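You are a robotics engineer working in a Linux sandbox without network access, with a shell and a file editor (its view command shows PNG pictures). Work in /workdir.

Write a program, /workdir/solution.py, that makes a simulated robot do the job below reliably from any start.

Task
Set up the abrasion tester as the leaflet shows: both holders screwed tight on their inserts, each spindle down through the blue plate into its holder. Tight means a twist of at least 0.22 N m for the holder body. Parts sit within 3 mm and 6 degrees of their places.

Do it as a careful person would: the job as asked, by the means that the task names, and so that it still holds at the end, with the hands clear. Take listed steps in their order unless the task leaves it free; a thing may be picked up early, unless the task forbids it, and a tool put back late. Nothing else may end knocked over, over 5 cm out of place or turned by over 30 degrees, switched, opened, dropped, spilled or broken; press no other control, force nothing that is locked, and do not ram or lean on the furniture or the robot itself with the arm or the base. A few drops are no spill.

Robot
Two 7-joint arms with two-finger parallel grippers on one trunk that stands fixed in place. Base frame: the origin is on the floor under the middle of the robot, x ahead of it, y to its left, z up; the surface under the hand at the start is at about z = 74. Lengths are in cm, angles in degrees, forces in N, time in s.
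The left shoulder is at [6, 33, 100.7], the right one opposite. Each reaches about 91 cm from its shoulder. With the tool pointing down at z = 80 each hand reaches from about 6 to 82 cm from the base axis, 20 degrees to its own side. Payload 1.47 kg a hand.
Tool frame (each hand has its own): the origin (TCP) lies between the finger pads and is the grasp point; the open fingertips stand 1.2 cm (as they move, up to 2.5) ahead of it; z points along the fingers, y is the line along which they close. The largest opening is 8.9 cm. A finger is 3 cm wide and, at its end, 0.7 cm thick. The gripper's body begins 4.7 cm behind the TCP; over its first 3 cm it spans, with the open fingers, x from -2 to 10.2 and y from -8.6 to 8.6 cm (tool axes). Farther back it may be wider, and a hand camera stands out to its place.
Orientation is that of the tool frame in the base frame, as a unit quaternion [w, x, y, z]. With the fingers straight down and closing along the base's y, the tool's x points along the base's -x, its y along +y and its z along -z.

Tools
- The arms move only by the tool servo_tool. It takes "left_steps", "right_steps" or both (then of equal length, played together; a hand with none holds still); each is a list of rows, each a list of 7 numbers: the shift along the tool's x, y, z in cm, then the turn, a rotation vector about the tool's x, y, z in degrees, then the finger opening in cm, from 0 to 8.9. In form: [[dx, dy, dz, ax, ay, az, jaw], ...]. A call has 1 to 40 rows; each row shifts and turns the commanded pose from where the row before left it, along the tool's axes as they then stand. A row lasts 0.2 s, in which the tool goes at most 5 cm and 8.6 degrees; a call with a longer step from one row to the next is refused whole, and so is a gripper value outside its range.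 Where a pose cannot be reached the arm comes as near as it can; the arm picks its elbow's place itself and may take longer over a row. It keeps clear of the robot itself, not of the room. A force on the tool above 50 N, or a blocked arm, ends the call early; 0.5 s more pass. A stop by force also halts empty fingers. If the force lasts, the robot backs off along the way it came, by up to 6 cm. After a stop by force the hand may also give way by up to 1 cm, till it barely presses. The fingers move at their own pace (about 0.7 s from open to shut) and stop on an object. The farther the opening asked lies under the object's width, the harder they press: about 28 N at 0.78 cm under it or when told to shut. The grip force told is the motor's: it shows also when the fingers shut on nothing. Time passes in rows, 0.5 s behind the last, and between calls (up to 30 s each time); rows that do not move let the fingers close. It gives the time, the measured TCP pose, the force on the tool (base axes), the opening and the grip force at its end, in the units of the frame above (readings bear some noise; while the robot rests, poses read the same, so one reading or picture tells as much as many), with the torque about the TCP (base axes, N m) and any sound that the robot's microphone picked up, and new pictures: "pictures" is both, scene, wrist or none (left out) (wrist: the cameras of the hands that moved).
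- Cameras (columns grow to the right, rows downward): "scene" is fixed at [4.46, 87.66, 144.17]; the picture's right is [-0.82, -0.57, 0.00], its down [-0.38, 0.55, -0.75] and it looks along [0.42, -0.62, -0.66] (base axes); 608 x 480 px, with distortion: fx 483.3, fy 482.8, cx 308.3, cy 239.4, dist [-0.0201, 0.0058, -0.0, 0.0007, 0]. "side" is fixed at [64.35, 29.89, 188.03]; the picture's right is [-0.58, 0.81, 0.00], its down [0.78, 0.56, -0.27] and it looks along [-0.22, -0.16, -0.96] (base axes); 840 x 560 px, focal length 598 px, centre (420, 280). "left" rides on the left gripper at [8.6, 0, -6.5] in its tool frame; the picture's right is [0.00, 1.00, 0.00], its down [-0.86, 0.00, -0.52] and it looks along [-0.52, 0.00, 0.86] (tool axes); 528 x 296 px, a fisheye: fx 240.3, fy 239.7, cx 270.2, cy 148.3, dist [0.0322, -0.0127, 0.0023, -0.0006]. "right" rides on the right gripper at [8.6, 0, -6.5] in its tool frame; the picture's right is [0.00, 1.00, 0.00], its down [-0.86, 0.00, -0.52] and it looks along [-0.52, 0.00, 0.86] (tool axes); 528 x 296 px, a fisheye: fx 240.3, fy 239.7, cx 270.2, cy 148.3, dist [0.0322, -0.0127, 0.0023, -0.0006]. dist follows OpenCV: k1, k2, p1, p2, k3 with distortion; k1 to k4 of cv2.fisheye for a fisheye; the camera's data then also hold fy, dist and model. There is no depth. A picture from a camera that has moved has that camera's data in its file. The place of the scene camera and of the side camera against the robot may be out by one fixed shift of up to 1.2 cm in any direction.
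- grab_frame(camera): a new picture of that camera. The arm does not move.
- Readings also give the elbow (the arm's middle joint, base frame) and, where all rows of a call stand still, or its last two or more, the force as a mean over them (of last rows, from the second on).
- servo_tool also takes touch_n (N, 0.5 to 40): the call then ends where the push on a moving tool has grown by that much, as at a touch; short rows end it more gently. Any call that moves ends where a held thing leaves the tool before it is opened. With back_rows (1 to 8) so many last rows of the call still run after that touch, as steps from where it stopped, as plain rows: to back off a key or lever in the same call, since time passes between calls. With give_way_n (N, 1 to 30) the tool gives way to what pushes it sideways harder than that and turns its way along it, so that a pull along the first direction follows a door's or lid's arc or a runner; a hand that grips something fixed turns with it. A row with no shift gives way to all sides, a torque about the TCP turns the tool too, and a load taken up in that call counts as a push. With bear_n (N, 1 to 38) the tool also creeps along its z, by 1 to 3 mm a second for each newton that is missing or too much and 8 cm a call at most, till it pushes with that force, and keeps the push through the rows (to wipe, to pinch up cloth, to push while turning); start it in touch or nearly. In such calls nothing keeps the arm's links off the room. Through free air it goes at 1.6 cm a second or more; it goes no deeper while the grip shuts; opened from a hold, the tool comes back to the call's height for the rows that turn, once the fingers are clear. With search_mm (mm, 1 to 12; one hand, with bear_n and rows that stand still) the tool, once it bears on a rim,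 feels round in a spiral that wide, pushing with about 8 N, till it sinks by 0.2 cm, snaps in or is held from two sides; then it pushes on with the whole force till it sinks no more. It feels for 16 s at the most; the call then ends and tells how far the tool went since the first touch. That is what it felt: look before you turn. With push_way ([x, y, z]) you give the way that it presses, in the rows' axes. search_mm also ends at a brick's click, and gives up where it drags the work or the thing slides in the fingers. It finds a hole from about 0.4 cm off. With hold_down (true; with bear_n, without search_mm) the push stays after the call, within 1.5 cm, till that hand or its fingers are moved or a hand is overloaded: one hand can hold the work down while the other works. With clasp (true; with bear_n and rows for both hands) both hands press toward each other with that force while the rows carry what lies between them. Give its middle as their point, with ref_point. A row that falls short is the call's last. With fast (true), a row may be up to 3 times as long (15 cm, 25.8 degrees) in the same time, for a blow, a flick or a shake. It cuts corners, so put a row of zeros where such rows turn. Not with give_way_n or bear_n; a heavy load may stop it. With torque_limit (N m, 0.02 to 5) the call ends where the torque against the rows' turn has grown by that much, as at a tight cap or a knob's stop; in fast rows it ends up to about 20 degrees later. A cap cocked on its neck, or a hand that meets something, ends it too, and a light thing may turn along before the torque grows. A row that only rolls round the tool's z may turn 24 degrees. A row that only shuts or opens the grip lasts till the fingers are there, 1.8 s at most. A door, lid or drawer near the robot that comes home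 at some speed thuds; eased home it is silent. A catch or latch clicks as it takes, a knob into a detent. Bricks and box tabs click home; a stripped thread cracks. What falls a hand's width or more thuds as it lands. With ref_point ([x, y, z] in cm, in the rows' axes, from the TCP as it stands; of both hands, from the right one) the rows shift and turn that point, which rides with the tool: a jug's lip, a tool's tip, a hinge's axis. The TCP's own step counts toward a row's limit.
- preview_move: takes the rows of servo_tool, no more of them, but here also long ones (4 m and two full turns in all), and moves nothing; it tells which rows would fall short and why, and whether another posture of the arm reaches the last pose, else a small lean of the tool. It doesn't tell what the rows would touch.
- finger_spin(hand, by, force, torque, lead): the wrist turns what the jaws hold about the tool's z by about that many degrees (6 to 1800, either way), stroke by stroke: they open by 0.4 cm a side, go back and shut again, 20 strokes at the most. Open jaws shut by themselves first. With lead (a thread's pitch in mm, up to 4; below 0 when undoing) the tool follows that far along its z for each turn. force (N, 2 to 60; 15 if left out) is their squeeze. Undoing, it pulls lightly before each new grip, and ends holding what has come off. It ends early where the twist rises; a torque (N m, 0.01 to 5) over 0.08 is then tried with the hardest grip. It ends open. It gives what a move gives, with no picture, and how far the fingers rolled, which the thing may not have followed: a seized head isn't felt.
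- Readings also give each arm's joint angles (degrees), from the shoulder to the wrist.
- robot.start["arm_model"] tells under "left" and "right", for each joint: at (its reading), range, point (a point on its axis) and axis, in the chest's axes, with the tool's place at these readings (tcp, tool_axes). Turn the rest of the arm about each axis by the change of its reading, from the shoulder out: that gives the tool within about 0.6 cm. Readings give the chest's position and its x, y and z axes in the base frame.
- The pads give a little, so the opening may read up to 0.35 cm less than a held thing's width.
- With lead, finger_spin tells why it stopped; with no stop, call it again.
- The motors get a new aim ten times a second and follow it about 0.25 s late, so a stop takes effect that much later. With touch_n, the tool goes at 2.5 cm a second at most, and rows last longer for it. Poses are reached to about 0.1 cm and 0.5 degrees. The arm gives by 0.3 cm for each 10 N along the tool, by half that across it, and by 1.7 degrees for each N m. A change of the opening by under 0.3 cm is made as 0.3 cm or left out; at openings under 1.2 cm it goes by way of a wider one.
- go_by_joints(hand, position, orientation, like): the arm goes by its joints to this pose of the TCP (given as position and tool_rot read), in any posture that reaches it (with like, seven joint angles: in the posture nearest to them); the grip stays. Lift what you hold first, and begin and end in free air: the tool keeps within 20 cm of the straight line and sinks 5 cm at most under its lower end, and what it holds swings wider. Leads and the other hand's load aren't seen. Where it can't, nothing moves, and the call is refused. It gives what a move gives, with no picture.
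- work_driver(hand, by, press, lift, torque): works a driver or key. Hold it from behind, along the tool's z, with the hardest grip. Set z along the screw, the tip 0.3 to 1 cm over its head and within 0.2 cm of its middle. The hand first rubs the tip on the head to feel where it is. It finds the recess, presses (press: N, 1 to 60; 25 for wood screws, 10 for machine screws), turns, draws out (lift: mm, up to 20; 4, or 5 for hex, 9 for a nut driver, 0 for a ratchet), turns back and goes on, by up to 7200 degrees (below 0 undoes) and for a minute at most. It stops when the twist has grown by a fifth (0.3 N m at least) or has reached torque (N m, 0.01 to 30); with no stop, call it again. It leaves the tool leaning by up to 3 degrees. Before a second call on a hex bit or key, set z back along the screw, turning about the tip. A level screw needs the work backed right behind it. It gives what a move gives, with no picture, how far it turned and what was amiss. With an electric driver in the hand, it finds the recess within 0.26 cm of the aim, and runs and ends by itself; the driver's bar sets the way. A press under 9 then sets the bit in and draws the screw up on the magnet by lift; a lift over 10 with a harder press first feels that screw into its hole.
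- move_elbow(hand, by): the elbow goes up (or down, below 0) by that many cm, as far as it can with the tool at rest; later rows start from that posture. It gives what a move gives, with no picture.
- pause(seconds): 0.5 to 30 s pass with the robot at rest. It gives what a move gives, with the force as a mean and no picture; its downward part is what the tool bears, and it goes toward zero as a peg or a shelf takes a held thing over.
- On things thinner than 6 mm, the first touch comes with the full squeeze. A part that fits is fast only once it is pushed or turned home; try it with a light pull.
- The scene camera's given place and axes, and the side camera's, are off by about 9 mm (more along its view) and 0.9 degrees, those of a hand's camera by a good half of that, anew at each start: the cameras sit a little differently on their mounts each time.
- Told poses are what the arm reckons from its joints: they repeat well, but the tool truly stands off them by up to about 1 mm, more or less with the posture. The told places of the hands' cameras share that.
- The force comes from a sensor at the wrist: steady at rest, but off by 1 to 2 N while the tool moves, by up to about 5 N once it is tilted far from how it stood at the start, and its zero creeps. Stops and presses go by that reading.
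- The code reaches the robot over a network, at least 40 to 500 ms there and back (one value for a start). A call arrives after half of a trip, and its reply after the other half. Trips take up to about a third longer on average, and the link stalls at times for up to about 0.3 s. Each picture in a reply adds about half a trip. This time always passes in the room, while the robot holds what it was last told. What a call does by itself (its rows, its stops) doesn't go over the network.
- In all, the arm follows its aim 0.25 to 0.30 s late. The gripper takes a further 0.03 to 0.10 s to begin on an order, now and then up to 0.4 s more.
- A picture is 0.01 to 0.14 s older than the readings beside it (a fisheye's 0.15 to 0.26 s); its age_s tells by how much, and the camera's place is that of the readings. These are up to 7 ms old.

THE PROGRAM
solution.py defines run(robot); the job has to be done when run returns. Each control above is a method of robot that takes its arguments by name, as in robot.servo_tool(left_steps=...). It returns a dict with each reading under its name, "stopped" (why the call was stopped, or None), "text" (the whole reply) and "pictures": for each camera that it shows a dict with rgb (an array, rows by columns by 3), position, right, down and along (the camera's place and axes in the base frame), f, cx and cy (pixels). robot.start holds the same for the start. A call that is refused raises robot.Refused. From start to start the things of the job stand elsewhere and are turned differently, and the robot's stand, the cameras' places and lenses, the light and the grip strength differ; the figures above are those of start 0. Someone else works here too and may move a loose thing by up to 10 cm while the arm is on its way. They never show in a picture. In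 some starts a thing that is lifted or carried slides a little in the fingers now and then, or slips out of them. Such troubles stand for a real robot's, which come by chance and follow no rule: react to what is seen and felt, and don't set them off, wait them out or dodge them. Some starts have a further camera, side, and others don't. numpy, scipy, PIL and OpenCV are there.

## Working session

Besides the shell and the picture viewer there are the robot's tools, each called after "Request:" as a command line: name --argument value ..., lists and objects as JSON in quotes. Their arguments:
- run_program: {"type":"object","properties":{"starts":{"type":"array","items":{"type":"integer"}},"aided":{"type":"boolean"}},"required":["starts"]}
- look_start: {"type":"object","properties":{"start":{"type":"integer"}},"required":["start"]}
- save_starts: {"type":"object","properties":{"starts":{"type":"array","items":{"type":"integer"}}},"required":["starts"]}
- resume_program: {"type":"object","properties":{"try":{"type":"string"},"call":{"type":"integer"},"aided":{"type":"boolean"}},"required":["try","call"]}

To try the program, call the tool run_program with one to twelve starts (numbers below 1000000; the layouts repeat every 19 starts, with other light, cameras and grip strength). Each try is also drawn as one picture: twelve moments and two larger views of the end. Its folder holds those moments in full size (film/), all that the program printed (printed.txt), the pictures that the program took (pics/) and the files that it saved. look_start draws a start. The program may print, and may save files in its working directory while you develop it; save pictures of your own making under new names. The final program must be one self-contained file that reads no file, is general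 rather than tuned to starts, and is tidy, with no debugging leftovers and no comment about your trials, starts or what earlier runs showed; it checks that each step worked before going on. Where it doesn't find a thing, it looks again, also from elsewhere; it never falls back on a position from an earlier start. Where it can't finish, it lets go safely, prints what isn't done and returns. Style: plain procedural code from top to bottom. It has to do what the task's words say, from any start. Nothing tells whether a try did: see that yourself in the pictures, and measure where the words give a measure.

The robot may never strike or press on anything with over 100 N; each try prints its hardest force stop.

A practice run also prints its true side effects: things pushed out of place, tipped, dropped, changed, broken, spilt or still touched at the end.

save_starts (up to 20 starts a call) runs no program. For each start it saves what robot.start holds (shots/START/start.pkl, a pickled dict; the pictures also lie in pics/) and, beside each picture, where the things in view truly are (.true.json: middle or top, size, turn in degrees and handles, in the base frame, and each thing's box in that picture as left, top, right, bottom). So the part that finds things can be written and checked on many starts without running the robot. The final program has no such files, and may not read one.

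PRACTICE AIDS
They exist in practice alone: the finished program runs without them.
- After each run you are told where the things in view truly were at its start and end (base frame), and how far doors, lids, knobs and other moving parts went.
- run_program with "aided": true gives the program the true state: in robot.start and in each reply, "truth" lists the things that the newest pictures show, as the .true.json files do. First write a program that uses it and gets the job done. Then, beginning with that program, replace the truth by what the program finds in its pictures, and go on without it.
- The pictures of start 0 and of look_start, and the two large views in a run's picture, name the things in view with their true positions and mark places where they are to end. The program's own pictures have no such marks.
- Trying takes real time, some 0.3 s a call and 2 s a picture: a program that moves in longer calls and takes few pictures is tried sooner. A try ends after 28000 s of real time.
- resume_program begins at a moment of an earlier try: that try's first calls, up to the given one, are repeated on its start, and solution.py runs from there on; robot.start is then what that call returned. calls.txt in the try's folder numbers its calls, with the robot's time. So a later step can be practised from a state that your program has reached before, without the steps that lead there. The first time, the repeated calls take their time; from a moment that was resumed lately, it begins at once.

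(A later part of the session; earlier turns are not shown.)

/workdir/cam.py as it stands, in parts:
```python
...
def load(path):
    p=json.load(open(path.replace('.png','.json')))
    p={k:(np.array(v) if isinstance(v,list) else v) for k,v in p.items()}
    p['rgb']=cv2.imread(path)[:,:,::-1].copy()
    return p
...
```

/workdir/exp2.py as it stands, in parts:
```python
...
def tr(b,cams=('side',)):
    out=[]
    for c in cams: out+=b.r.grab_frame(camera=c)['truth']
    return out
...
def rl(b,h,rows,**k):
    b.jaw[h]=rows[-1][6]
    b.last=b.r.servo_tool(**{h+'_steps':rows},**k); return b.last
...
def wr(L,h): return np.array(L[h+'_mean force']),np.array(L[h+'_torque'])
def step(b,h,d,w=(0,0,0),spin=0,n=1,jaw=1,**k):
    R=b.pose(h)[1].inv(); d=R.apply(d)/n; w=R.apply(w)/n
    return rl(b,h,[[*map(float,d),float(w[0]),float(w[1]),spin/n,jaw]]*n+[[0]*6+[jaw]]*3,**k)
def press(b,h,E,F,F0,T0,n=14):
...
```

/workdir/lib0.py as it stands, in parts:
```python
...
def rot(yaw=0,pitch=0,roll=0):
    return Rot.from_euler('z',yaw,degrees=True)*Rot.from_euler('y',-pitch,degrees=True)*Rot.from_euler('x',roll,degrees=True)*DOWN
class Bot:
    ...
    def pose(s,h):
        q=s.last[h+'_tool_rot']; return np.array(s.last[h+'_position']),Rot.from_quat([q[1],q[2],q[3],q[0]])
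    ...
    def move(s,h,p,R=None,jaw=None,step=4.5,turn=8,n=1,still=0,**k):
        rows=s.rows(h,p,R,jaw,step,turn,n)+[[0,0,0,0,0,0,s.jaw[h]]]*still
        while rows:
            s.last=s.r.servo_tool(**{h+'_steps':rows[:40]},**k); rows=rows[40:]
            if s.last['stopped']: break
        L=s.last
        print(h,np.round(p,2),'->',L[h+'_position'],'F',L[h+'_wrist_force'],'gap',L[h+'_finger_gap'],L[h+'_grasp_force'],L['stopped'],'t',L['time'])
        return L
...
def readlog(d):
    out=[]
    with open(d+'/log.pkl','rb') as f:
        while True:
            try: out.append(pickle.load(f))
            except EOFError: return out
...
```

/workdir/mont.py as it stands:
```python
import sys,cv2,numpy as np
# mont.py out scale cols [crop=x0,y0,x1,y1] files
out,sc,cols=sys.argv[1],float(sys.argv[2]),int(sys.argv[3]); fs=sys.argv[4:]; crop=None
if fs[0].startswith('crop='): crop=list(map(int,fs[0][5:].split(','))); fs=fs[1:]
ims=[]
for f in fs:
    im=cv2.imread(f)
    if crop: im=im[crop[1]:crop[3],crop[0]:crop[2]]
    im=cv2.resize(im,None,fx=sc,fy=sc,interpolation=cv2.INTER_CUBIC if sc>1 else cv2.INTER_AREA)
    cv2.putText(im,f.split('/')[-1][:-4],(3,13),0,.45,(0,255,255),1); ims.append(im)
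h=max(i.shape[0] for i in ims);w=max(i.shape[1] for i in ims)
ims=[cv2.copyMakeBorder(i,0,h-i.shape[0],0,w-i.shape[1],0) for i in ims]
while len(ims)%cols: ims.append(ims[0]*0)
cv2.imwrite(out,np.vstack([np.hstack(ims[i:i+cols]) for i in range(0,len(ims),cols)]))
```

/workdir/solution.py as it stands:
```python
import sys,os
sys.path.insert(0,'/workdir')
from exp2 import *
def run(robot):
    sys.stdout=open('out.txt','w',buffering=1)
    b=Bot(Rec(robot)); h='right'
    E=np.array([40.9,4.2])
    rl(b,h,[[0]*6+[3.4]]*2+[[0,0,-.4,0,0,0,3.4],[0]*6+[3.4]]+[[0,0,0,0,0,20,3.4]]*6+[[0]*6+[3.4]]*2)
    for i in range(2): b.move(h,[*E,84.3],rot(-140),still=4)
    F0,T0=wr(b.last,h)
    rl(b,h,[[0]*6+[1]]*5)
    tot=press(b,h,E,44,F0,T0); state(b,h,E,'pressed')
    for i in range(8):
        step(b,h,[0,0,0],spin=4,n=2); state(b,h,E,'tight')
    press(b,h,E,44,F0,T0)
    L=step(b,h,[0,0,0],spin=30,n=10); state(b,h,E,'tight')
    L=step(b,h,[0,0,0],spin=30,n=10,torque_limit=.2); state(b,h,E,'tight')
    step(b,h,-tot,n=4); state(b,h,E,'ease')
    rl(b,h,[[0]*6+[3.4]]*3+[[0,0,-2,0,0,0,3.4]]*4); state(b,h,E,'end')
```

```bash
cd /workdir; python mont.py v/a.png 0.6 4 runs/002_start0/pics/0{02,03,05,06,07,09,10}_left.png; ls pics; cat runs/002_start0/solution.py
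```

```text
import sys,os
print(os.getcwd(),sys.path, os.listdir('.'))
sys.path.insert(0,'/workdir')
from lib0 import *
def run(robot):
    b=Bot(robot)
    # leaflet corners
    o=np.array([75.2,31.2,74.2]); u=np.array([6.9,-41.5,0]); v=np.array([14.6,2.4,26.3])
    n=np.cross(u,v); n/=np.linalg.norm(n)
    print(n)
    R=rot(9,29)
    b.move('right',[43,-35,105])
    for a,c,d in [(.5,.5,30),(.25,.65,19),(.25,.35,19),(.5,.65,19),(.5,.35,19),(.75,.65,19),(.75,.35,19)]:
        L=b.camat('left',o+a*u+c*v+n*d,R,still=2,pictures='wrist')
    print(L['text'])
    print(L.keys())
```

View /workdir/v/a.png

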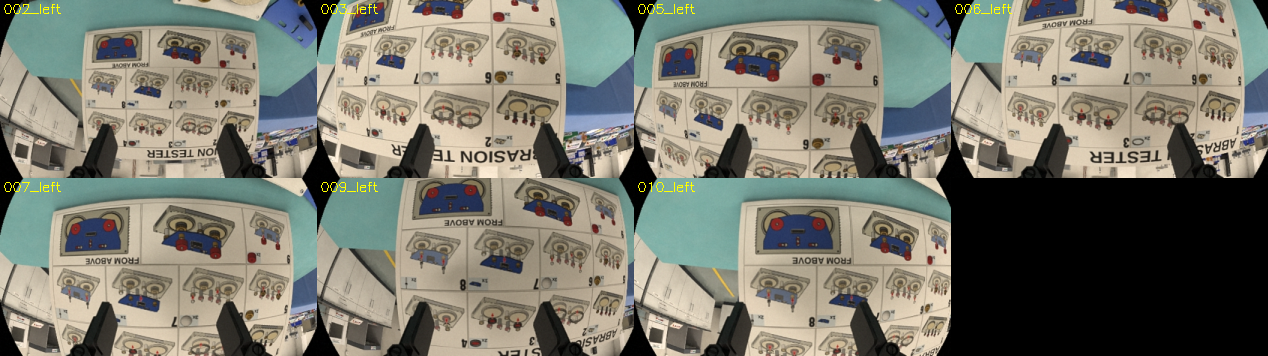

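```bash
cd /workdir; python -c "
from lib0 import *
L=readlog('runs/014_start8')
for i,(n,a,r) in enumerate(L):
  if n=='servo_tool' and i>100: print(i,list(a),r['stopped'],r['left_position'],r['left_wrist_force'],r['right_position'],r['right_wrist_force'])
for i,(n,a,r) in enumerate(L):
  if n=='servo_tool' and 'other arm' in r['text']: print(r['text'][:1500]); break
"; ls runs/014_start8/pics | tail -8; ls runs/014_start8/film
```

```text
102 ['right_steps', 'torque_limit'] None [40.86, 45.02, 95.02] [-0.3, 0.1, -0.1] [40.96, 19.78, 83.59] [-0.1, 0.4, -0.1]
104 ['right_steps', 'torque_limit'] None [40.86, 45.02, 95.02] [0.1, -0.1, -0.1] [40.92, 19.85, 83.5] [-0.2, 0.4, 0.0]
106 ['right_steps'] None [40.86, 45.02, 95.03] [0.2, 0.1, -0.1] [41.07, 19.8, 83.47] [-0.5, 0.4, 0.0]
107 ['right_steps'] None [40.86, 45.02, 95.03] [0.1, 0.2, 0.1] [40.95, 19.77, 83.71] [-0.3, -0.2, 0.1]
108 ['right_steps'] None [40.86, 45.02, 95.03] [0.2, 0.2, -0.1] [40.91, 19.84, 83.66] [-0.6, 0.5, 0.1]
109 ['right_steps'] None [40.86, 45.02, 95.03] [0.1, -0.1, 0.0] [40.99, 19.72, 83.55] [-0.1, 0.7, -0.1]
110 ['right_steps'] None [40.86, 45.02, 95.02] [0.1, -0.1, 0.1] [41.04, 19.89, 83.58] [-0.2, 0.6, -0.1]
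111 ['right_steps'] None [40.86, 45.02, 95.03] [0.0, 0.0, 0.3] [40.93, 19.77, 83.73] [-0.4, 0.3, -0.5]
112 ['right_steps'] None [40.86, 45.02, 95.02] [0.1, 0.2, 0.0] [40.98, 19.83, 83.81] [-0.3, 0.4, -0.2]
113 ['right_steps'] None [40.86, 45.02, 95.03] [0.1, 0.0, -0.1] [40.96, 19.84, 83.58] [-0.3, 0.7, -0.1]
115 ['left_steps'] None [40.96, 26.31, 87.24] [0.3, 0.4, -0.1] [41.01, 19.76, 83.57] [-0.4, 0.5, -0.1]
116 ['left_steps', 'touch_n'] stopped in row 11 (left hand): the force on the tool changed by as much as was asked (hand on the other arm); the commanded pose now lies on the row's line, as far along as the tool got [41.06, 23.25, 84.12] [0.3, 0.1, 0.1] [41.09, 19.44, 83.3] [0.2, 0.3, 0.1]
117 ['left_steps', 'pictures'] None [41.34, 21.7, 82.33] [0.3, 18.0, 11.8] [41.43, 18.3, 82.44] [-0.9, -18.5, -9.1]
119 ['right_steps'] None [41.41, 21.79, 82.28] [1.8, 19.7, 10.5] [41.41, 18.37, 82.49] [-3.0, -20.2, -7.1]
121 ['right_steps'] None [41.35, 21.76, 82.2] [1.7, 19.3, 9.0] [41.42, 18.38, 82.63] [-2.1, -20.0, -6.3]
123 ['right_steps'] None [41.35, 21.77, 82.17] [2.5, 19.1, 8.0] [41.42, 18.37, 82.68] [-2.8, -20.4, -5.7]
125 ['right_steps'] None [41.34, 21.75, 82.07] [2.4, 19.4, 6.3] [41.42, 18.38, 82.73] [-3.5, -19.6, -4.6]
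127 ['right_steps'] None [41.35, 21.79, 82.06] [4.1, 20.6, 5.4] [41.4, 18.38, 82.76] [-4.9, -20.5, -3.7]
129 ['right_steps'] None [41.32, 21.77, 82.02] [4.3, 20.3, 4.3] [41.39, 18.36, 82.78] [-3.9, -20.3, -4.2]
131 ['right_steps'] None [41.37, 21.83, 82.01] [4.9, 21.1, 3.5] [41.37, 18.38, 82.79] [-5.4, -21.5, -2.6]
133 ['right_steps'] None [41.38, 21.86, 82.01] [5.1, 21.4, 3.3] [41.34, 18.4, 82.82] [-5.5, -21.5, -2.5]
135 ['right_steps'] None [41.39, 21.87, 82.0] [5.4, 21.6, 2.7] [41.3, 18.44, 82.85] [-5.8, -21.9, -2.6]
137 ['right_steps'] None [41.42, 21.86, 81.99] [6.3, 21.2, 2.4] [41.27, 18.44, 82.88] [-6.3, -20.8, -2.6]
time: 271.7
left_position: [41.06, 23.25, 84.12]
left_tool_rot: [0.274, 0.65, 0.655, -0.272]
left_wrist_force: [0.3, 0.1, 0.1]
left_torque: [0.02, 0.02, -0.04]
left_finger_gap: 7.0
left_grasp_force: 0.1
left_joint angles: [11.9, -0.3, -18.9, 147.2, 57.2, 57.1, 40.4]
left_elbow: [11.1, 33.7, 130.0]
right_position: [41.09, 19.44, 83.3]
right_tool_rot: [0.0, 0.765, -0.643, 0.0]
right_wrist_force: [0.2, 0.3, 0.1]
right_torque: [-0.04, 0.03, -0.01]
right_finger_gap: 1.0
right_grasp_force: 0.2
right_joint angles: [96.4, 59.1, -63.2, 80.5, 53.3, 72.8, 109.3]
right_elbow: [7.7, -6.3, 113.69]
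left joints allow a turn about the tool's z of: [210.0, -130.0]
chest position: [-0.0, 0.01, 100.72]
chest axes: [[1.0, 0.0, 0.0], [0.0, 1.0, 0.0], [0.0, 0.0, 1.0]]
stopped in row 11 (left hand): the force on the tool changed by as much as was asked (hand on the other arm); the commanded pose now lies on the row's line, as far along as the tool got
201_side.json
201_side.png
203_side.json
203_side.png
205_side.json
205_side.png
206_right.json
206_right.png
00_55s.png
01_70s.png
02_86s.png
03_98s.png
04_119s.png
05_135s.png
06_160s.png
07_180s.png
08_212s.png
09_236s.png
10_274s.png
11_295s.png
```

```bash
cd /workdir; ls runs/014_start8/pics | grep -i scene; python - <<'EOF'
import cv2
a=cv2.imread('runs/014_start8/film/11_295s.png'); print(a.shape); cv2.imwrite('v/a.png',a)
EOF
```

```text
183_scene.json
183_scene.png
(400, 640, 3)
```

View /workdir/runs/014_start8/film.png

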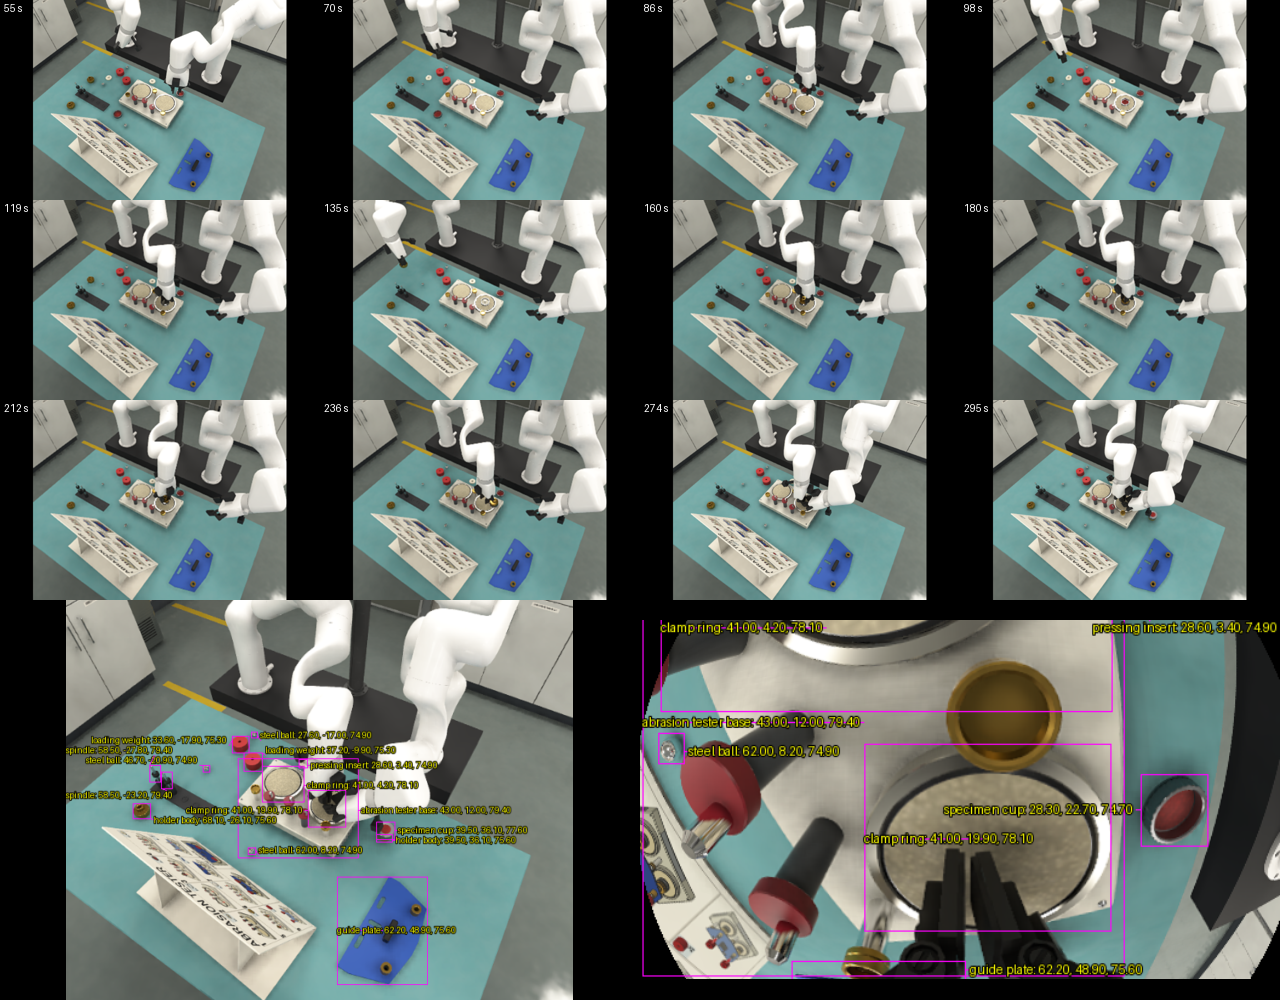

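```bash
cd /workdir; cat >> exp2.py <<'EOF'
def st2(b,h,E,F0,T0,tag,tru=True):
    L=b.last; f,t=wr(L,h); f=f-F0; t=t-T0; p,R=b.pose(h); tb=t-np.cross([0,0,-.053],f)
    cop=np.array([-tb[1],tb[0]])/max(f[2],1)*100; z=R.apply([0,0,1])
    s=''
    if tru:
        T=tr(b,(h,)); g=lambda n:[t for t in T if n in t['name'] and np.hypot(t['centre'][0]-E[0],t['centre'][1]-E[1])<4][0]
        c,o=g('cup'),g('body'); s=f"cup {c['centre']} {c['yaw']} tilt {c['tilt']} rel {(o['yaw']-c['yaw']+180)%360-180}"
    print('#',tag,s,'p',p,'f',f.round(1),'cop',cop.round(1),'Tz',t[2].round(2),'tilt',np.degrees(np.cross([0,0,-1],z))[:2].round(1),L[h+'_finger_gap'],(L['stopped'] or '')[:50],L.get('sound') or '')
EOF
cat > solution.py <<'EOF'
import sys,os
sys.path.insert(0,'/workdir')
from exp2 import *
def run(robot):
    sys.stdout=open('out.txt','w',buffering=1)
    b=Bot(Rec(robot)); h='right'
    E=np.array([40.9,4.2])
    rl(b,h,[[0]*6+[3.4]]*2+[[0,0,-.4,0,0,0,3.4],[0]*6+[3.4]]+[[0,0,0,0,0,20,3.4]]*8+[[0]*6+[3.4]]*2)
    for i in range(2): b.move(h,[*E,84.15],rot(-180),still=4)
    F0,T0=wr(b.last,h)
    rl(b,h,[[0]*6+[1]]*5)
    tot=press(b,h,E,25,F0,T0,n=6); st2(b,h,E,F0,T0,'pressed')
    for i in range(5):
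        step(b,h,[0,.25,0]); st2(b,h,E,F0,T0,'slide',False)
    for i in range(8):
        step(b,h,[0,-.25,0]); st2(b,h,E,F0,T0,'slide',False)
    press(b,h,E,36,F0,T0,n=7); st2(b,h,E,F0,T0,'pressed')
    for i in range(4):
        step(b,h,[0,0,0],[.7,0,0]); st2(b,h,E,F0,T0,'tilt',False)
    for i in range(10):
        step(b,h,[0,0,0],spin=4,n=2); st2(b,h,E,F0,T0,'tight')
EOF
```

```text
(no output)
```

Request:
resume_program --try "runs/015_start8" --call 117 --aided true

```text
start 8: the program ran to its end; ended at 314 s after 54 calls; force stops 0; side effects: abr body0 is still touched; picture: runs/017_start8/film.png
truly, at the start (base frame, cm): abrasion tester base middle [43.0, 12.0, 79.4], turned -90.0 degrees; guide plate middle [62.2, 48.9, 75.6], turned 179.0 degrees; steel ball middle [62.0, 8.2, 74.9], turned 44.0 degrees; steel ball middle [27.6, -17.0, 74.9], turned -174.0 degrees; steel ball middle [46.7, -20.9, 74.9], turned -89.0 degrees; clamp ring middle [35.1, 41.0, 74.7], turned 85.0 degrees; specimen cup middle [28.3, 22.7, 74.7], turned 94.0 degrees; pressing insert middle [28.6, 3.4, 74.9], turned -34.0 degrees; spindle middle [58.5, -23.2, 79.4], turned -90.0 degrees; loading weight middle [37.2, -9.9, 75.3], turned -66.0 degrees; clamp ring middle [37.3, 60.0, 74.7], turned 152.0 degrees; specimen cup middle [58.7, 0.2, 74.7], turned 129.0 degrees; pressing insert middle [40.4, -21.8, 74.9], turned 93.0 degrees; spindle middle [58.5, -27.8, 79.4], turned -90.0 degrees; loading weight middle [33.6, -17.9, 75.3], turned 170.0 degrees; holder body middle [48.1, -29.6, 75.6], turned -24.0 degrees
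truly, at the end (base frame, cm): abrasion tester base middle [43.0, 12.0, 79.4], turned -90.0 degrees; guide plate middle [62.2, 48.9, 75.6], turned 179.0 degrees; steel ball middle [62.0, 8.2, 74.9], turned 44.0 degrees; steel ball middle [27.6, -17.0, 74.9], turned -174.0 degrees; steel ball middle [46.7, -20.9, 74.9], turned -89.0 degrees; clamp ring middle [40.9, 4.2, 78.1], turned 85.0 degrees; specimen cup middle [28.3, 22.7, 74.7], turned 94.0 degrees; pressing insert middle [28.6, 3.4, 74.9], turned -34.0 degrees; spindle middle [58.5, -23.2, 79.4], turned -90.0 degrees; loading weight middle [37.2, -9.9, 75.3], turned -66.0 degrees; clamp ring middle [41.0, 19.9, 78.1], turned 152.0 degrees; specimen cup middle [41.1, 4.2, 79.5], turned 3.0 degrees; spindle middle [58.5, -27.8, 79.4], turned -90.0 degrees; loading weight middle [33.6, -17.9, 75.3], turned 170.0 degrees; holder body middle [41.1, 4.2, 81.2], turned -152.0 degrees; holder body middle [68.1, -26.1, 75.6], turned 96.0 degrees
```

```bash
cd /workdir; grep '^#' $(ls -d runs/* | tail -1)/out.txt | grep -v 'press [0-9]' | sed "s/'//g; s/, /,/g" | cut -c1-230
```

```text
# pressed cup [41.0,4.3,79.5] 31.0 tilt 0 rel -146.0 p [40.99  4.23 84.13] f [ 0.5  0.4 23.5] cop [ 0.3 -0.4] Tz -0.04 tilt [ 0.6 -0.7] 2.08  
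# slide  p [40.99  4.25 84.12] f [-0.1 -2.8 24.6] cop [0.4 0. ] Tz -0.02 tilt [ 0.3 -0.6] 2.08  
# slide  p [41.01  4.31 84.12] f [-1.  -6.5 25.8] cop [0.5 0.7] Tz -0.03 tilt [ 0.1 -0.3] 2.04  
# slide  p [41.02  4.41 84.12] f [-1.1 -9.1 26.9] cop [0.3 1.2] Tz -0.01 tilt [-0.  -0.3] 2.04  
# slide  p [41.05  4.83 84.11] f [-0.2 -6.8 26.4] cop [0.  0.8] Tz -0.01 tilt [-0.  -0.3] 2.04  
# slide  p [41.02  5.02 84.1 ] f [-0.3 -8.1 26.4] cop [0.2 0.9] Tz -0.01 tilt [-0.  -0.3] 2.04  
# slide  p [41.01  5.03 84.1 ] f [ 0.7 -3.3 24.9] cop [0.1 0.1] Tz -0.02 tilt [ 0.1 -0.5] 2.04  
# slide  p [40.99  5.02 84.09] f [ 2.8  1.1 22.7] cop [-0.1 -0.5] Tz -0.02 tilt [ 0.5 -0.7] 2.04  
# slide  p [40.97  4.98 84.1 ] f [ 3.3  4.3 21.3] cop [-0.1 -1.2] Tz 0.01 tilt [ 0.6 -0.8] 2.04  
# slide  p [40.91  4.92 84.1 ] f [ 2.6  6.5 20.7] cop [ 0.  -1.4] Tz 0.02 tilt [ 0.8 -0.8] 2.04  
# slide  p [40.82  4.63 84.1 ] f [ 1.2  6.4 21.8] cop [ 0.1 -1.2] Tz 0.03 tilt [ 0.8 -0.7] 2.04  
# slide  p [40.81  4.47 84.1 ] f [ 0.8  7.2 22.4] cop [ 0.1 -1.7] Tz 0.02 tilt [ 0.8 -0.6] 2.04  
# slide  p [40.8   4.19 84.1 ] f [ 0.2  6.6 22.6] cop [-0.2 -1.3] Tz 0.02 tilt [ 0.8 -0.6] 2.04  
# slide  p [40.76  3.93 84.1 ] f [ 0.2  5.1 22.8] cop [ 0.2 -0.8] Tz 0.01 tilt [ 0.8 -0.6] 2.04  
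# pressed cup [40.9,4.1,79.5] 33.0 tilt 0 rel -147.0 p [40.89  4.06 84.09] f [-0.9 -4.2 35.8] cop [0.1 0. ] Tz 0.0 tilt [-0.1 -0.2] 2.04  
# tilt  p [40.89  4.05 84.08] f [ 0.6 -3.  35. ] cop [ 0.1 -0.1] Tz 0.02 tilt [ 0.5 -0.2] 2.04  
# tilt  p [40.89  4.06 84.07] f [-1.7 -4.1 36. ] cop [ 0.4 -0.3] Tz -0.03 tilt [ 0.9 -0.1] 2.04  
# tilt  p [40.9   4.06 84.07] f [-1.1 -4.9 36.2] cop [ 0.2 -0.8] Tz -0.04 tilt [ 1.3 -0.1] 2.04  
# tilt  p [40.9   4.06 84.06] f [-0.9 -4.9 35.6] cop [ 0.2 -0.6] Tz 0.01 tilt [ 2.1 -0.2] 2.08  
# tight cup [40.9,4.2,79.5] 32.0 tilt 0 rel -150.0 p [40.89  4.08 84.05] f [ 1.3 -3.6 34.9] cop [ 0.1 -1. ] Tz 0.03 tilt [ 2.1 -0.3] 2.08  
# tight cup [40.9,4.2,79.5] 32.0 tilt 0 rel -153.0 p [40.89  4.09 84.04] f [ 1.6 -2.5 34.8] cop [-0.2 -1.2] Tz 0.08 tilt [ 2.  -0.4] 2.08  
# tight cup [40.9,4.2,79.5] 29.0 tilt 0 rel -154.0 p [40.92  4.1  84.04] f [ 1.7 -1.9 34.4] cop [-0.1 -1.2] Tz 0.11 tilt [ 2.1 -0.5] 2.08  
# tight cup [41.0,4.3,79.5] 26.0 tilt 0 rel -155.0 p [40.95  4.12 84.06] f [ 2.4 -1.  34.2] cop [-0.2 -1.6] Tz 0.1 tilt [ 2.3 -0.4] 2.08  
# tight cup [41.0,4.3,79.5] 22.0 tilt 0 rel -155.0 p [40.97  4.14 84.06] f [ 3.6 -0.6 33.3] cop [-0.1 -1.2] Tz 0.1 tilt [ 2.1 -0.6] 2.04  
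# tight cup [41.1,4.3,79.5] 19.0 tilt 0 rel -156.0 p [41.02  4.14 84.06] f [ 4.2 -1.2 33.1] cop [-0.2 -1.5] Tz 0.09 tilt [ 2.1 -0.6] 2.04  
# tight cup [41.1,4.3,79.5] 15.0 tilt 0 rel -156.0 p [41.06  4.12 84.06] f [ 4.7 -0.8 33.5] cop [-0.3 -1.6] Tz 0.06 tilt [ 2.1 -0.4] 2.04  
# tight cup [41.1,4.2,79.5] 11.0 tilt 0 rel -156.0 p [41.08  4.12 84.07] f [ 5.8  0.1 32.8] cop [-0.8 -1.8] Tz 0.11 tilt [ 2.1 -0.6] 2.04  
# tight cup [41.1,4.2,79.5] 7.0 tilt 0 rel -155.0 p [41.08  4.07 84.07] f [ 5.5 -0.6 32.6] cop [-0.4 -1.2] Tz 0.11 tilt [ 2.1 -0.6] 2.04  
# tight cup [41.1,4.2,79.5] 3.0 tilt 0 rel -155.0 p [41.09  4.07 84.07] f [ 4.4 -2.3 33.5] cop [-0.3 -1.1] Tz 0.12 tilt [ 2.  -0.5] 2.04  
```

```bash
cd /workdir; cat > solution.py <<'EOF'
import sys,os
sys.path.insert(0,'/workdir')
from exp2 import *
def run(robot):
    sys.stdout=open('out.txt','w',buffering=1)
    b=Bot(Rec(robot)); h='right'
    E=np.array([40.97,4.25])
    rl(b,h,[[0]*6+[3.4]]*2+[[0,0,-3,0,0,0,3.4]]*5)
    b.move(h,[38,-25,100],rot(-20)); b.move(h,[38,-25,98],rot(45,40)); b.move(h,[38,-15,98],rot(90,80),jaw=7.5)
    print(b.last['text'][:1200])
    h='left'
    b.move(h,[40,25,98],rot(120),jaw=4); b.move(h,[*E,95],rot(240))
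    for i in range(2): b.move(h,[*E,87],rot(240),still=2)
    b.move(h,[*E,84.2],rot(240),step=1,still=2)
    rl(b,h,[[0]*6+[1]]*5)
    b.move(h,[*E,92],rot(240),step=2)
    P=np.array([38,4,102.])
    for i in range(2): b.move(h,P,rot(300),still=2)
    c=P-[0,0,4.7]; R=rot(90,80)
    q=c-R.apply([-.8,0,tip(4.8)-1.4])
    b.move('right',q-R.apply([0,0,7]),R,still=2,pictures='both')
    b.move('right',q,R,step=1,still=2,touch_n=5)
    b.move('right',q,R,step=1,still=4,pictures='both')
    F0={h:np.array(b.last[h+'_wrist_force']) for h in('left','right')}
    rl(b,'right',[[0]*6+[3.8]]*7,pictures='both')
    def s(tag):
        T=tr(b,('right',)); L=b.last; g=lambda n:[t for t in T if n in t['name'] and t['centre'][2]>85][0]
        c,o=g('cup'),g('body')
        print('#',tag,c['centre'],c['yaw'],c['tilt'],'rel',(o['yaw']-c['yaw']+180)%360-180,L['left_wrist_force'],L['left_torque'],L['right_torque'],L['left_finger_gap'],L['right_finger_gap'],L['stopped'],L.get('sound'))
    s('held')
    for i in range(22):
        step(b,'left',[0,0,0],spin=3); s('t%d'%i)
        if abs(b.last['left_torque'][2])>.9: break
    for i in range(6):
        step(b,'left',[0,0,0],spin=-3); s('b%d'%i)
EOF
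```

```text
(no output)
```

Request:
resume_program --try "runs/015_start8" --call 117 --aided true

```text
start 8: the program ran to its end; ended at 331 s after 74 calls; force stops 0; side effects: abr body0 is still touched; picture: runs/018_start8/film.png
truly, at the start (base frame, cm): abrasion tester base middle [43.0, 12.0, 79.4], turned -90.0 degrees; guide plate middle [62.2, 48.9, 75.6], turned 179.0 degrees; steel ball middle [62.0, 8.2, 74.9], turned 44.0 degrees; steel ball middle [27.6, -17.0, 74.9], turned -174.0 degrees; steel ball middle [46.7, -20.9, 74.9], turned -89.0 degrees; clamp ring middle [35.1, 41.0, 74.7], turned 85.0 degrees; specimen cup middle [28.3, 22.7, 74.7], turned 94.0 degrees; pressing insert middle [28.6, 3.4, 74.9], turned -34.0 degrees; spindle middle [58.5, -23.2, 79.4], turned -90.0 degrees; loading weight middle [37.2, -9.9, 75.3], turned -66.0 degrees; clamp ring middle [37.3, 60.0, 74.7], turned 152.0 degrees; specimen cup middle [58.7, 0.2, 74.7], turned 129.0 degrees; pressing insert middle [40.4, -21.8, 74.9], turned 93.0 degrees; spindle middle [58.5, -27.8, 79.4], turned -90.0 degrees; loading weight middle [33.6, -17.9, 75.3], turned 170.0 degrees; holder body middle [48.1, -29.6, 75.6], turned -24.0 degrees
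truly, at the end (base frame, cm): abrasion tester base middle [43.0, 12.0, 79.4], turned -90.0 degrees; guide plate middle [62.2, 48.9, 75.6], turned 179.0 degrees; steel ball middle [62.0, 8.2, 74.9], turned 44.0 degrees; steel ball middle [27.6, -17.0, 74.9], turned -174.0 degrees; steel ball middle [46.7, -20.9, 74.9], turned -89.0 degrees; clamp ring middle [40.9, 4.2, 78.1], turned 85.0 degrees; specimen cup middle [28.3, 22.7, 74.7], turned 94.0 degrees; pressing insert middle [28.6, 3.4, 74.9], turned -34.0 degrees; spindle middle [58.5, -23.2, 79.4], turned -90.0 degrees; loading weight middle [37.2, -9.9, 75.3], turned -66.0 degrees; clamp ring middle [41.0, 19.9, 78.1], turned 152.0 degrees; specimen cup middle [38.0, 4.1, 97.3], turned 41.0 degrees; spindle middle [58.5, -27.8, 79.4], turned -90.0 degrees; loading weight middle [33.6, -17.9, 75.3], turned 170.0 degrees; holder body middle [38.0, 4.0, 99.0], turned -105.0 degrees; holder body middle [68.1, -26.1, 75.6], turned 96.0 degrees
```

```bash
cd /workdir; cat $(ls -d runs/* | tail -1)/out.txt | sed "s/'//g; s/, /,/g" | cut -c1-200
```

```text
right [ 38 -25 100] -> [38.09,-24.93,100.03] F [-0.3,0.3,0.0] gap 3.44 0.0 None t 241.2
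right [ 38 -25  98] -> [37.92,-25.11,97.98] F [0.3,0.5,0.3] gap 3.44 0.0 None t 244.8
right [ 38 -15  98] -> [37.92,-23.67,98.01] F [0.5,0.4,0.2] gap 7.44 0.0 None t 246.1
time: 246.1
left_position: [34.98,44.86,95.0]
left_tool_rot: [-0.001,-0.174,0.985,-0.001]
left_wrist_force: [0.3,-0.2,0.1]
left_torque: [0.04,0.03,-0.01]
left_finger_gap: 1.99
left_grasp_force: 0.1
left_joint angles: [41.6,-52.9,-51.8,144.7,-39.7,78.1,-145.9]
left_elbow: [-7.3,50.29,121.01]
right_position: [37.92,-23.67,98.01]
right_tool_rot: [0.341,-0.39,0.837,0.175]
right_wrist_force: [0.5,0.4,0.2]
right_torque: [-0.06,0.07,0.01]
right_finger_gap: 7.44
right_grasp_force: 0.0
right_joint angles: [72.2,-115.7,-64.2,163.8,-74.5,76.7,-175.3]
right_elbow: [2.08,-60.49,90.0]
right hand out of reach,approached as far as the arm can: row 2 (row 2: joint 2,7 at its end (1 is at the shoulder); short by 1.1 cm and 7.0 degrees)
right joints allow a turn about the tools z of: [360.0,0.0]
chest position: [-0.0,0.01,100.72]
chest axes: [[1.0,0.0001,0.0],[-0.0001,1.0,0.0],[0.0,0.0,1.0]]
left [40 25 98] -> [40.06,25.13,97.99] F [0.2,0.0,-0.1] gap 4.0 0.0 None t 250.3
left [40.97  4.25 95.  ] -> [40.91,4.26,95.01] F [0.2,-0.1,0.0] gap 4.0 0.1 None t 254.2
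left [40.97  4.25 87.  ] -> [40.94,4.28,87.0] F [0.2,-0.2,0.0] gap 4.0 0.1 None t 255.8
left [40.97  4.25 87.  ] -> [40.94,4.27,87.01] F [0.5,0.0,-0.2] gap 4.0 0.1 None t 257.2
left [40.97  4.25 84.2 ] -> [40.96,4.26,84.17] F [0.1,-0.1,0.1] gap 4.0 0.1 None t 259.1
left [40.97  4.25 92.  ] -> [40.96,4.2,91.97] F [0.4,-0.1,-2.5] gap 2.21 21.8 None t 262.9
left [ 38.   4. 102.] -> [38.0,3.96,101.99] F [0.2,-0.3,-2.3] gap 2.21 21.6 None t 265.7
left [ 38.   4. 102.] -> [38.0,3.96,101.98] F [0.3,0.0,-2.5] gap 2.21 21.7 None t 267.1
right [38.   -3.91 97.88] -> [37.99,-22.52,98.12] F [0.3,0.8,0.4] gap 7.44 0.0 None t 268.1
right [38.    2.99 96.67] -> [38.01,-20.41,98.08] F [0.3,0.8,0.5] gap 7.44 0.0 None t 270.2
right [38.    2.99 96.67] -> [37.98,-18.26,98.09] F [0.8,0.5,0.0] gap 7.44 0.0 None t 271.6
# held [38.1,4.0,97.3] 89.0 0 rel -146.0 [0.3,-0.2,-2.5] [0.04,0.03,-0.01] [-0.08,0.08,0.03] 2.21 3.84 None None
# t0 [38.1,4.0,97.3] 86.0 0 rel -146.0 [0.2,-0.3,-2.4] [0.05,0.03,-0.02] [-0.06,0.09,0.05] 2.21 3.84 None None
# t1 [38.1,4.0,97.3] 83.0 0 rel -146.0 [0.2,0.1,-2.3] [-0.01,0.02,-0.02] [-0.07,0.07,0.02] 2.21 3.84 None None
# t2 [38.1,4.0,97.3] 80.0 0 rel -146.0 [0.3,-0.1,-2.4] [0.02,0.05,0.0] [-0.06,0.07,0.03] 2.21 3.84 None None
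# t3 [38.1,4.0,97.3] 77.0 0 rel -146.0 [0.3,0.0,-2.3] [-0.01,0.04,-0.02] [-0.06,0.06,0.02] 2.21 3.84 None None
# t4 [38.1,4.0,97.3] 74.0 0 rel -146.0 [0.3,0.1,-1.9] [0.0,0.05,-0.02] [-0.06,0.07,0.03] 2.21 3.84 None None
# t5 [38.1,4.0,97.3] 71.0 0 rel -146.0 [0.2,-0.1,-2.6] [0.01,0.03,-0.01] [-0.06,0.07,0.02] 2.21 3.84 None None
# t6 [38.1,4.0,97.3] 68.0 0 rel -146.0 [0.4,-0.2,-2.3] [0.03,0.07,-0.02] [-0.05,0.07,0.04] 2.21 3.84 None None
# t7 [38.1,4.0,97.3] 65.0 0 rel -146.0 [0.2,-0.2,-2.4] [0.04,0.02,-0.01] [-0.05,0.06,0.03] 2.21 3.84 None None
# t8 [38.1,4.0,97.3] 62.0 0 rel -146.0 [0.4,-0.1,-2.2] [0.03,0.05,-0.02] [-0.08,0.07,0.02] 2.21 3.84 None None
# t9 [38.1,4.1,97.3] 59.0 0 rel -146.0 [0.1,-0.1,-2.5] [0.01,0.01,-0.01] [-0.06,0.07,0.03] 2.21 3.84 None None
# t10 [38.1,4.1,97.3] 56.0 0 rel -146.0 [0.4,-0.2,-2.4] [0.03,0.04,-0.01] [-0.06,0.06,0.02] 2.21 3.84 None None
# t11 [38.1,4.1,97.3] 53.0 0 rel -146.0 [0.4,-0.3,-2.5] [0.05,0.06,-0.01] [-0.06,0.06,0.03] 2.21 3.84 None None
# t12 [38.1,4.1,97.3] 50.0 0 rel -146.0 [0.5,0.0,-2.4] [0.0,0.07,-0.02] [-0.06,0.08,0.03] 2.21 3.84 None None
# t13 [38.1,4.1,97.2] 47.0 0 rel -146.0 [0.2,-0.3,-2.4] [0.04,0.02,-0.01] [-0.07,0.08,0.04] 2.21 3.84 None None
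# t14 [38.1,4.1,97.3] 44.0 0 rel -146.0 [0.1,-0.1,-2.7] [0.01,0.0,-0.01] [-0.07,0.07,0.02] 2.21 3.84 None None
# t15 [38.1,4.1,97.3] 42.0 0 rel -147.0 [0.2,-0.2,-2.4] [0.02,0.02,-0.02] [-0.07,0.07,0.02] 2.21 3.84 None None
# t16 [38.1,4.1,97.3] 38.0 0 rel -146.0 [0.2,-0.1,-2.2] [0.02,0.03,-0.01] [-0.07,0.08,0.04] 2.21 3.84 None None
# t17 [38.1,4.1,97.3] 35.0 1 rel -146.0 [0.2,-0.1,-2.3] [0.01,0.03,-0.01] [-0.07,0.06,0.02] 2.21 3.84 None None
# t18 [38.1,4.1,97.3] 32.0 0 rel -146.0 [0.5,-0.1,-2.2] [0.01,0.07,-0.01] [-0.08,0.07,0.02] 2.21 3.84 None None
# t19 [38.1,4.1,97.3] 29.0 1 rel -146.0 [0.3,-0.1,-2.6] [0.02,0.03,0.0] [-0.07,0.07,0.03] 2.21 3.84 None None
# t20 [38.1,4.1,97.3] 26.0 1 rel -146.0 [0.4,0.0,-2.4] [-0.01,0.05,-0.01] [-0.07,0.07,0.01] 2.21 3.84 None None
# t21 [38.1,4.1,97.3] 23.0 1 rel -146.0 [0.3,0.0,-2.2] [0.01,0.03,-0.01] [-0.08,0.06,0.0] 2.21 3.84 None None
# b0 [38.1,4.1,97.3] 26.0 1 rel -146.0 [0.2,0.0,-2.5] [0.01,0.02,-0.01] [-0.09,0.07,0.02] 2.21 3.84 None None
# b1 [38.1,4.1,97.3] 29.0 1 rel -147.0 [0.2,-0.2,-2.4] [0.03,0.01,0.0] [-0.08,0.07,0.01] 2.21 3.84 None None
# b2 [38.1,4.1,97.3] 32.0 1 rel -146.0 [0.1,-0.4,-2.5] [0.07,0.0,-0.01] [-0.08,0.07,0.01] 2.21 3.84 None None
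# b3 [38.0,4.1,97.3] 35.0 1 rel -146.0 [0.1,-0.1,-2.1] [0.02,0.0,-0.02] [-0.08,0.07,0.02] 2.21 3.84 None None
# b4 [38.0,4.1,97.3] 38.0 1 rel -146.0 [0.4,-0.3,-2.4] [0.04,0.05,-0.01] [-0.09,0.06,0.01] 2.21 3.84 None None
# b5 [38.0,4.1,97.3] 41.0 1 rel -146.0 [0.2,0.1,-2.6] [0.0,0.01,-0.01] [-0.09,0.06,0.0] 2.21 3.84 None None
```

```bash
cd /workdir; cat > kin.py <<'EOF'
import numpy as np,pickle
from lib0 import *
from scipy.optimize import least_squares
st=pickle.load(open('/workdir/shots/8/start.pkl','rb'))
def fk(m,q):
    R=np.eye(3);t=np.zeros(3);P=[]
    for i in range(7):
        a=np.array(m['axis'][i]);p=np.array(m['point'][i]);P.append(R@p+t)
        Ri=Rot.from_rotvec(a*(q[i]-m['at'][i]),degrees=True).as_matrix()
        t=t+R@(p-Ri@p);R=R@Ri
    return R@m['tcp']+t+[0,0,100.7],R@np.array(m['tool_axes']).T,np.array(P)+[0,0,100.7]
def ik(h,p,R,q0=None):
    m=st['arm_model'][h];lo,hi=np.array(m['range']).T;best=None
    for j7 in ((-100,0,100) if q0 is None else (None,)):
        s=np.array(m['at']) if q0 is None else np.array(q0,float)
        if j7 is not None:s[6]=j7
        def f(q):
            a,b,P=fk(m,q);return np.r_[a-p,Rot.from_matrix(b@R.as_matrix().T).as_rotvec(degrees=True)*.5,.002*(P[3][2]-135),.05*((q-(lo+hi)/2)/((hi-lo)/2))**4]
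        r=least_squares(f,s,bounds=(lo,hi))
        if best is None or r.cost<best.cost:best=r
    return best.x,np.linalg.norm(best.fun[:6]),fk(m,best.x)[2][3]
if __name__=='__main__':
  for P in ([38,4,97],[45,4,100],[50,8,100],[45,10,100]):
    for y,pt in ((-270,60),(-270,75),(-270,90),(-250,75)):
        q,e,el=ik('right',np.array(P),rot(y,pt));print(P,y,pt,q.round(),e.round(2),el.round())
    for y in (240,270,300):
        q,e,el=ik('left',np.array(P)+[0,0,5],rot(y));print('  L',y,q.round(),e.round(2),el.round())
EOF
python kin.py
```

```text
[38, 4, 97] -270 60 [ 42.  -9.  -7. 142.  87.  44.  58.] 0.0 [  7. -33. 130.]
[38, 4, 97] -270 75 [ 56.  -5. -27. 145. 102.  58.  40.] 0.0 [  9. -33. 130.]
[38, 4, 97] -270 90 [ 127.  -20. -101.  145.  104.   62.   23.] 0.0 [ 17. -39. 128.]
[38, 4, 97] -250 75 [ 16.   7.   6. 131.  81.  77.  43.] 0.0 [ 14. -30. 129.]
  L 240 [ 10. -10.  30. 118.   5.  71.  98.] 0.0 [  5.  31. 130.]
  L 270 [-24. -18.  58. 117.  16.  73. 119.] 0.0 [  2.  26. 129.]
  L 300 [-40. -31.  67. 116.  29.  79. 138.] 0.0 [ -1.  21. 127.]
[45, 4, 100] -270 60 [ 40.  -1. -12. 129.  79.  51.  64.] 0.0 [ 10. -31. 130.]
[45, 4, 100] -270 75 [-15.   3.  39. 132.  94.  61.  47.] 0.0 [ 12. -31. 130.]
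[45, 4, 100] -270 90 [  0.  10.  20. 134. 104.  75.  35.] 0.0 [ 16. -31. 129.]
[45, 4, 100] -250 75 [ 16.  15.   3. 116.  77.  81.  50.] 0.0 [ 18. -29. 128.]
  L 240 [ 54.   1. -18. 102.   0.  77.  96.] 0.0 [ 11.  29. 130.]
  L 270 [ 75.   2. -39. 102.   1.  77. 126.] 0.0 [ 10.  29. 130.]
  L 300 [115.  28. -96. 100.  28.  83. 135.] 0.0 [  5.  19. 127.]
[50, 8, 100] -270 60 [ 25.  10.   5. 116.  78.  49.  67.] 0.0 [ 15. -28. 129.]
[50, 8, 100] -270 75 [ 18.  13.   9. 119.  95.  59.  50.] 0.0 [ 17. -29. 128.]
[50, 8, 100] -270 90 [ 14.  19.  10. 121. 106.  73.  38.] 0.0 [ 20. -29. 127.]
[50, 8, 100] -250 75 [ 19.  25.   2. 102.  78.  80.  54.] 0.0 [ 22. -27. 125.]
  L 240 [ 48.   6. -19.  97.   2.  78.  88.] 0.0 [ 12.  28. 129.]
  L 270 [ 80.   9. -55.  97.   7.  78. 114.] 0.0 [ 11.  26. 129.]
  L 300 [ 99.  23. -84.  96.  23.  82. 133.] 0.0 [  9.  20. 127.]
[45, 10, 100] -270 60 [ 22.   5.  14. 123.  82.  44.  66.] 0.0 [ 12. -29. 129.]
[45, 10, 100] -270 75 [ 12.   8.  20. 126. 100.  55.  47.] 0.0 [ 14. -29. 129.]
[45, 10, 100] -270 90 [ 145.  -33. -109.  127.   99.   47.   28.] 0.0 [ 23. -39. 124.]
[45, 10, 100] -250 75 [ 23.  19.   3. 111.  81.  75.  52.] 0.0 [ 19. -27. 127.]
  L 240 [  3.  -6.  26. 109.   3.  76.  88.] 0.0 [  8.  31. 130.]
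  L 270 [-38. -12.  62. 109.  11.  77. 111.] 0.0 [  6.  27. 130.]
  L 300 [-55. -25.  72. 108.  24.  81. 131.] 0.0 [  4.  21. 128.]
```

```bash
cd /workdir; python - <<'EOF'
s=open('solution.py').read()
s=s.replace("b.move(h,[38,-25,100],rot(-20)); b.move(h,[38,-25,98],rot(45,40)); b.move(h,[38,-15,98],rot(90,80),jaw=7.5)","b.move(h,[44,-20,100],rot(-140)); b.move(h,[44,-18,100],rot(-255)); b.move(h,[42,-12,100],rot(-255,72),jaw=7.5)")
s=s.replace("P=np.array([38,4,102.])","P=np.array([44,4,102.])").replace("R=rot(90,80)","R=rot(-255,72)").replace("print(b.last['text'][:1200])","print(b.last['right_joint angles'])")
s=s.replace("q=c-R.apply([-.8,0,tip(4.8)-1.4])","q=c-R.apply([-.7,0,tip(4.8)-1.2])")
open('solution.py','w').write(s)
EOF
```

```text
(no output)
```

Request:
resume_program --try "runs/015_start8" --call 117 --aided true

```text
start 8: the program ran to its end; ended at 337 s after 74 calls; force stops 0; side effects: abr body0 is still touched; abr cup1 is still touched; picture: runs/019_start8/film.png
truly, at the start (base frame, cm): abrasion tester base middle [43.0, 12.0, 79.4], turned -90.0 degrees; guide plate middle [62.2, 48.9, 75.6], turned 179.0 degrees; steel ball middle [62.0, 8.2, 74.9], turned 44.0 degrees; steel ball middle [27.6, -17.0, 74.9], turned -174.0 degrees; steel ball middle [46.7, -20.9, 74.9], turned -89.0 degrees; clamp ring middle [35.1, 41.0, 74.7], turned 85.0 degrees; specimen cup middle [28.3, 22.7, 74.7], turned 94.0 degrees; pressing insert middle [28.6, 3.4, 74.9], turned -34.0 degrees; spindle middle [58.5, -23.2, 79.4], turned -90.0 degrees; loading weight middle [37.2, -9.9, 75.3], turned -66.0 degrees; clamp ring middle [37.3, 60.0, 74.7], turned 152.0 degrees; specimen cup middle [58.7, 0.2, 74.7], turned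 129.0 degrees; pressing insert middle [40.4, -21.8, 74.9], turned 93.0 degrees; spindle middle [58.5, -27.8, 79.4], turned -90.0 degrees; loading weight middle [33.6, -17.9, 75.3], turned 170.0 degrees; holder body middle [48.1, -29.6, 75.6], turned -24.0 degrees
truly, at the end (base frame, cm): abrasion tester base middle [43.0, 12.0, 79.4], turned -90.0 degrees; guide plate middle [62.2, 48.9, 75.6], turned 179.0 degrees; steel ball middle [62.0, 8.2, 74.9], turned 44.0 degrees; steel ball middle [46.7, -20.9, 74.9], turned -89.0 degrees; clamp ring middle [40.9, 4.2, 78.1], turned 85.0 degrees; specimen cup middle [28.3, 22.7, 74.7], turned 94.0 degrees; pressing insert middle [28.6, 3.4, 74.9], turned -34.0 degrees; spindle middle [58.5, -23.2, 79.4], turned -90.0 degrees; loading weight middle [37.2, -9.9, 75.3], turned -66.0 degrees; clamp ring middle [41.0, 19.9, 78.1], turned 152.0 degrees; specimen cup middle [44.0, 4.1, 97.2], turned 89.0 degrees; spindle middle [58.5, -27.8, 79.4], turned -90.0 degrees; holder body middle [44.0, 4.1, 99.0], turned -74.0 degrees; holder body middle [68.1, -26.1, 75.6], turned 96.0 degrees; spindle stand middle [58.5, -19.2, 75.8], turned -90.0 degrees; leaflet middle [78.2, 12.0, 87.3], turned -94.0 degrees
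```

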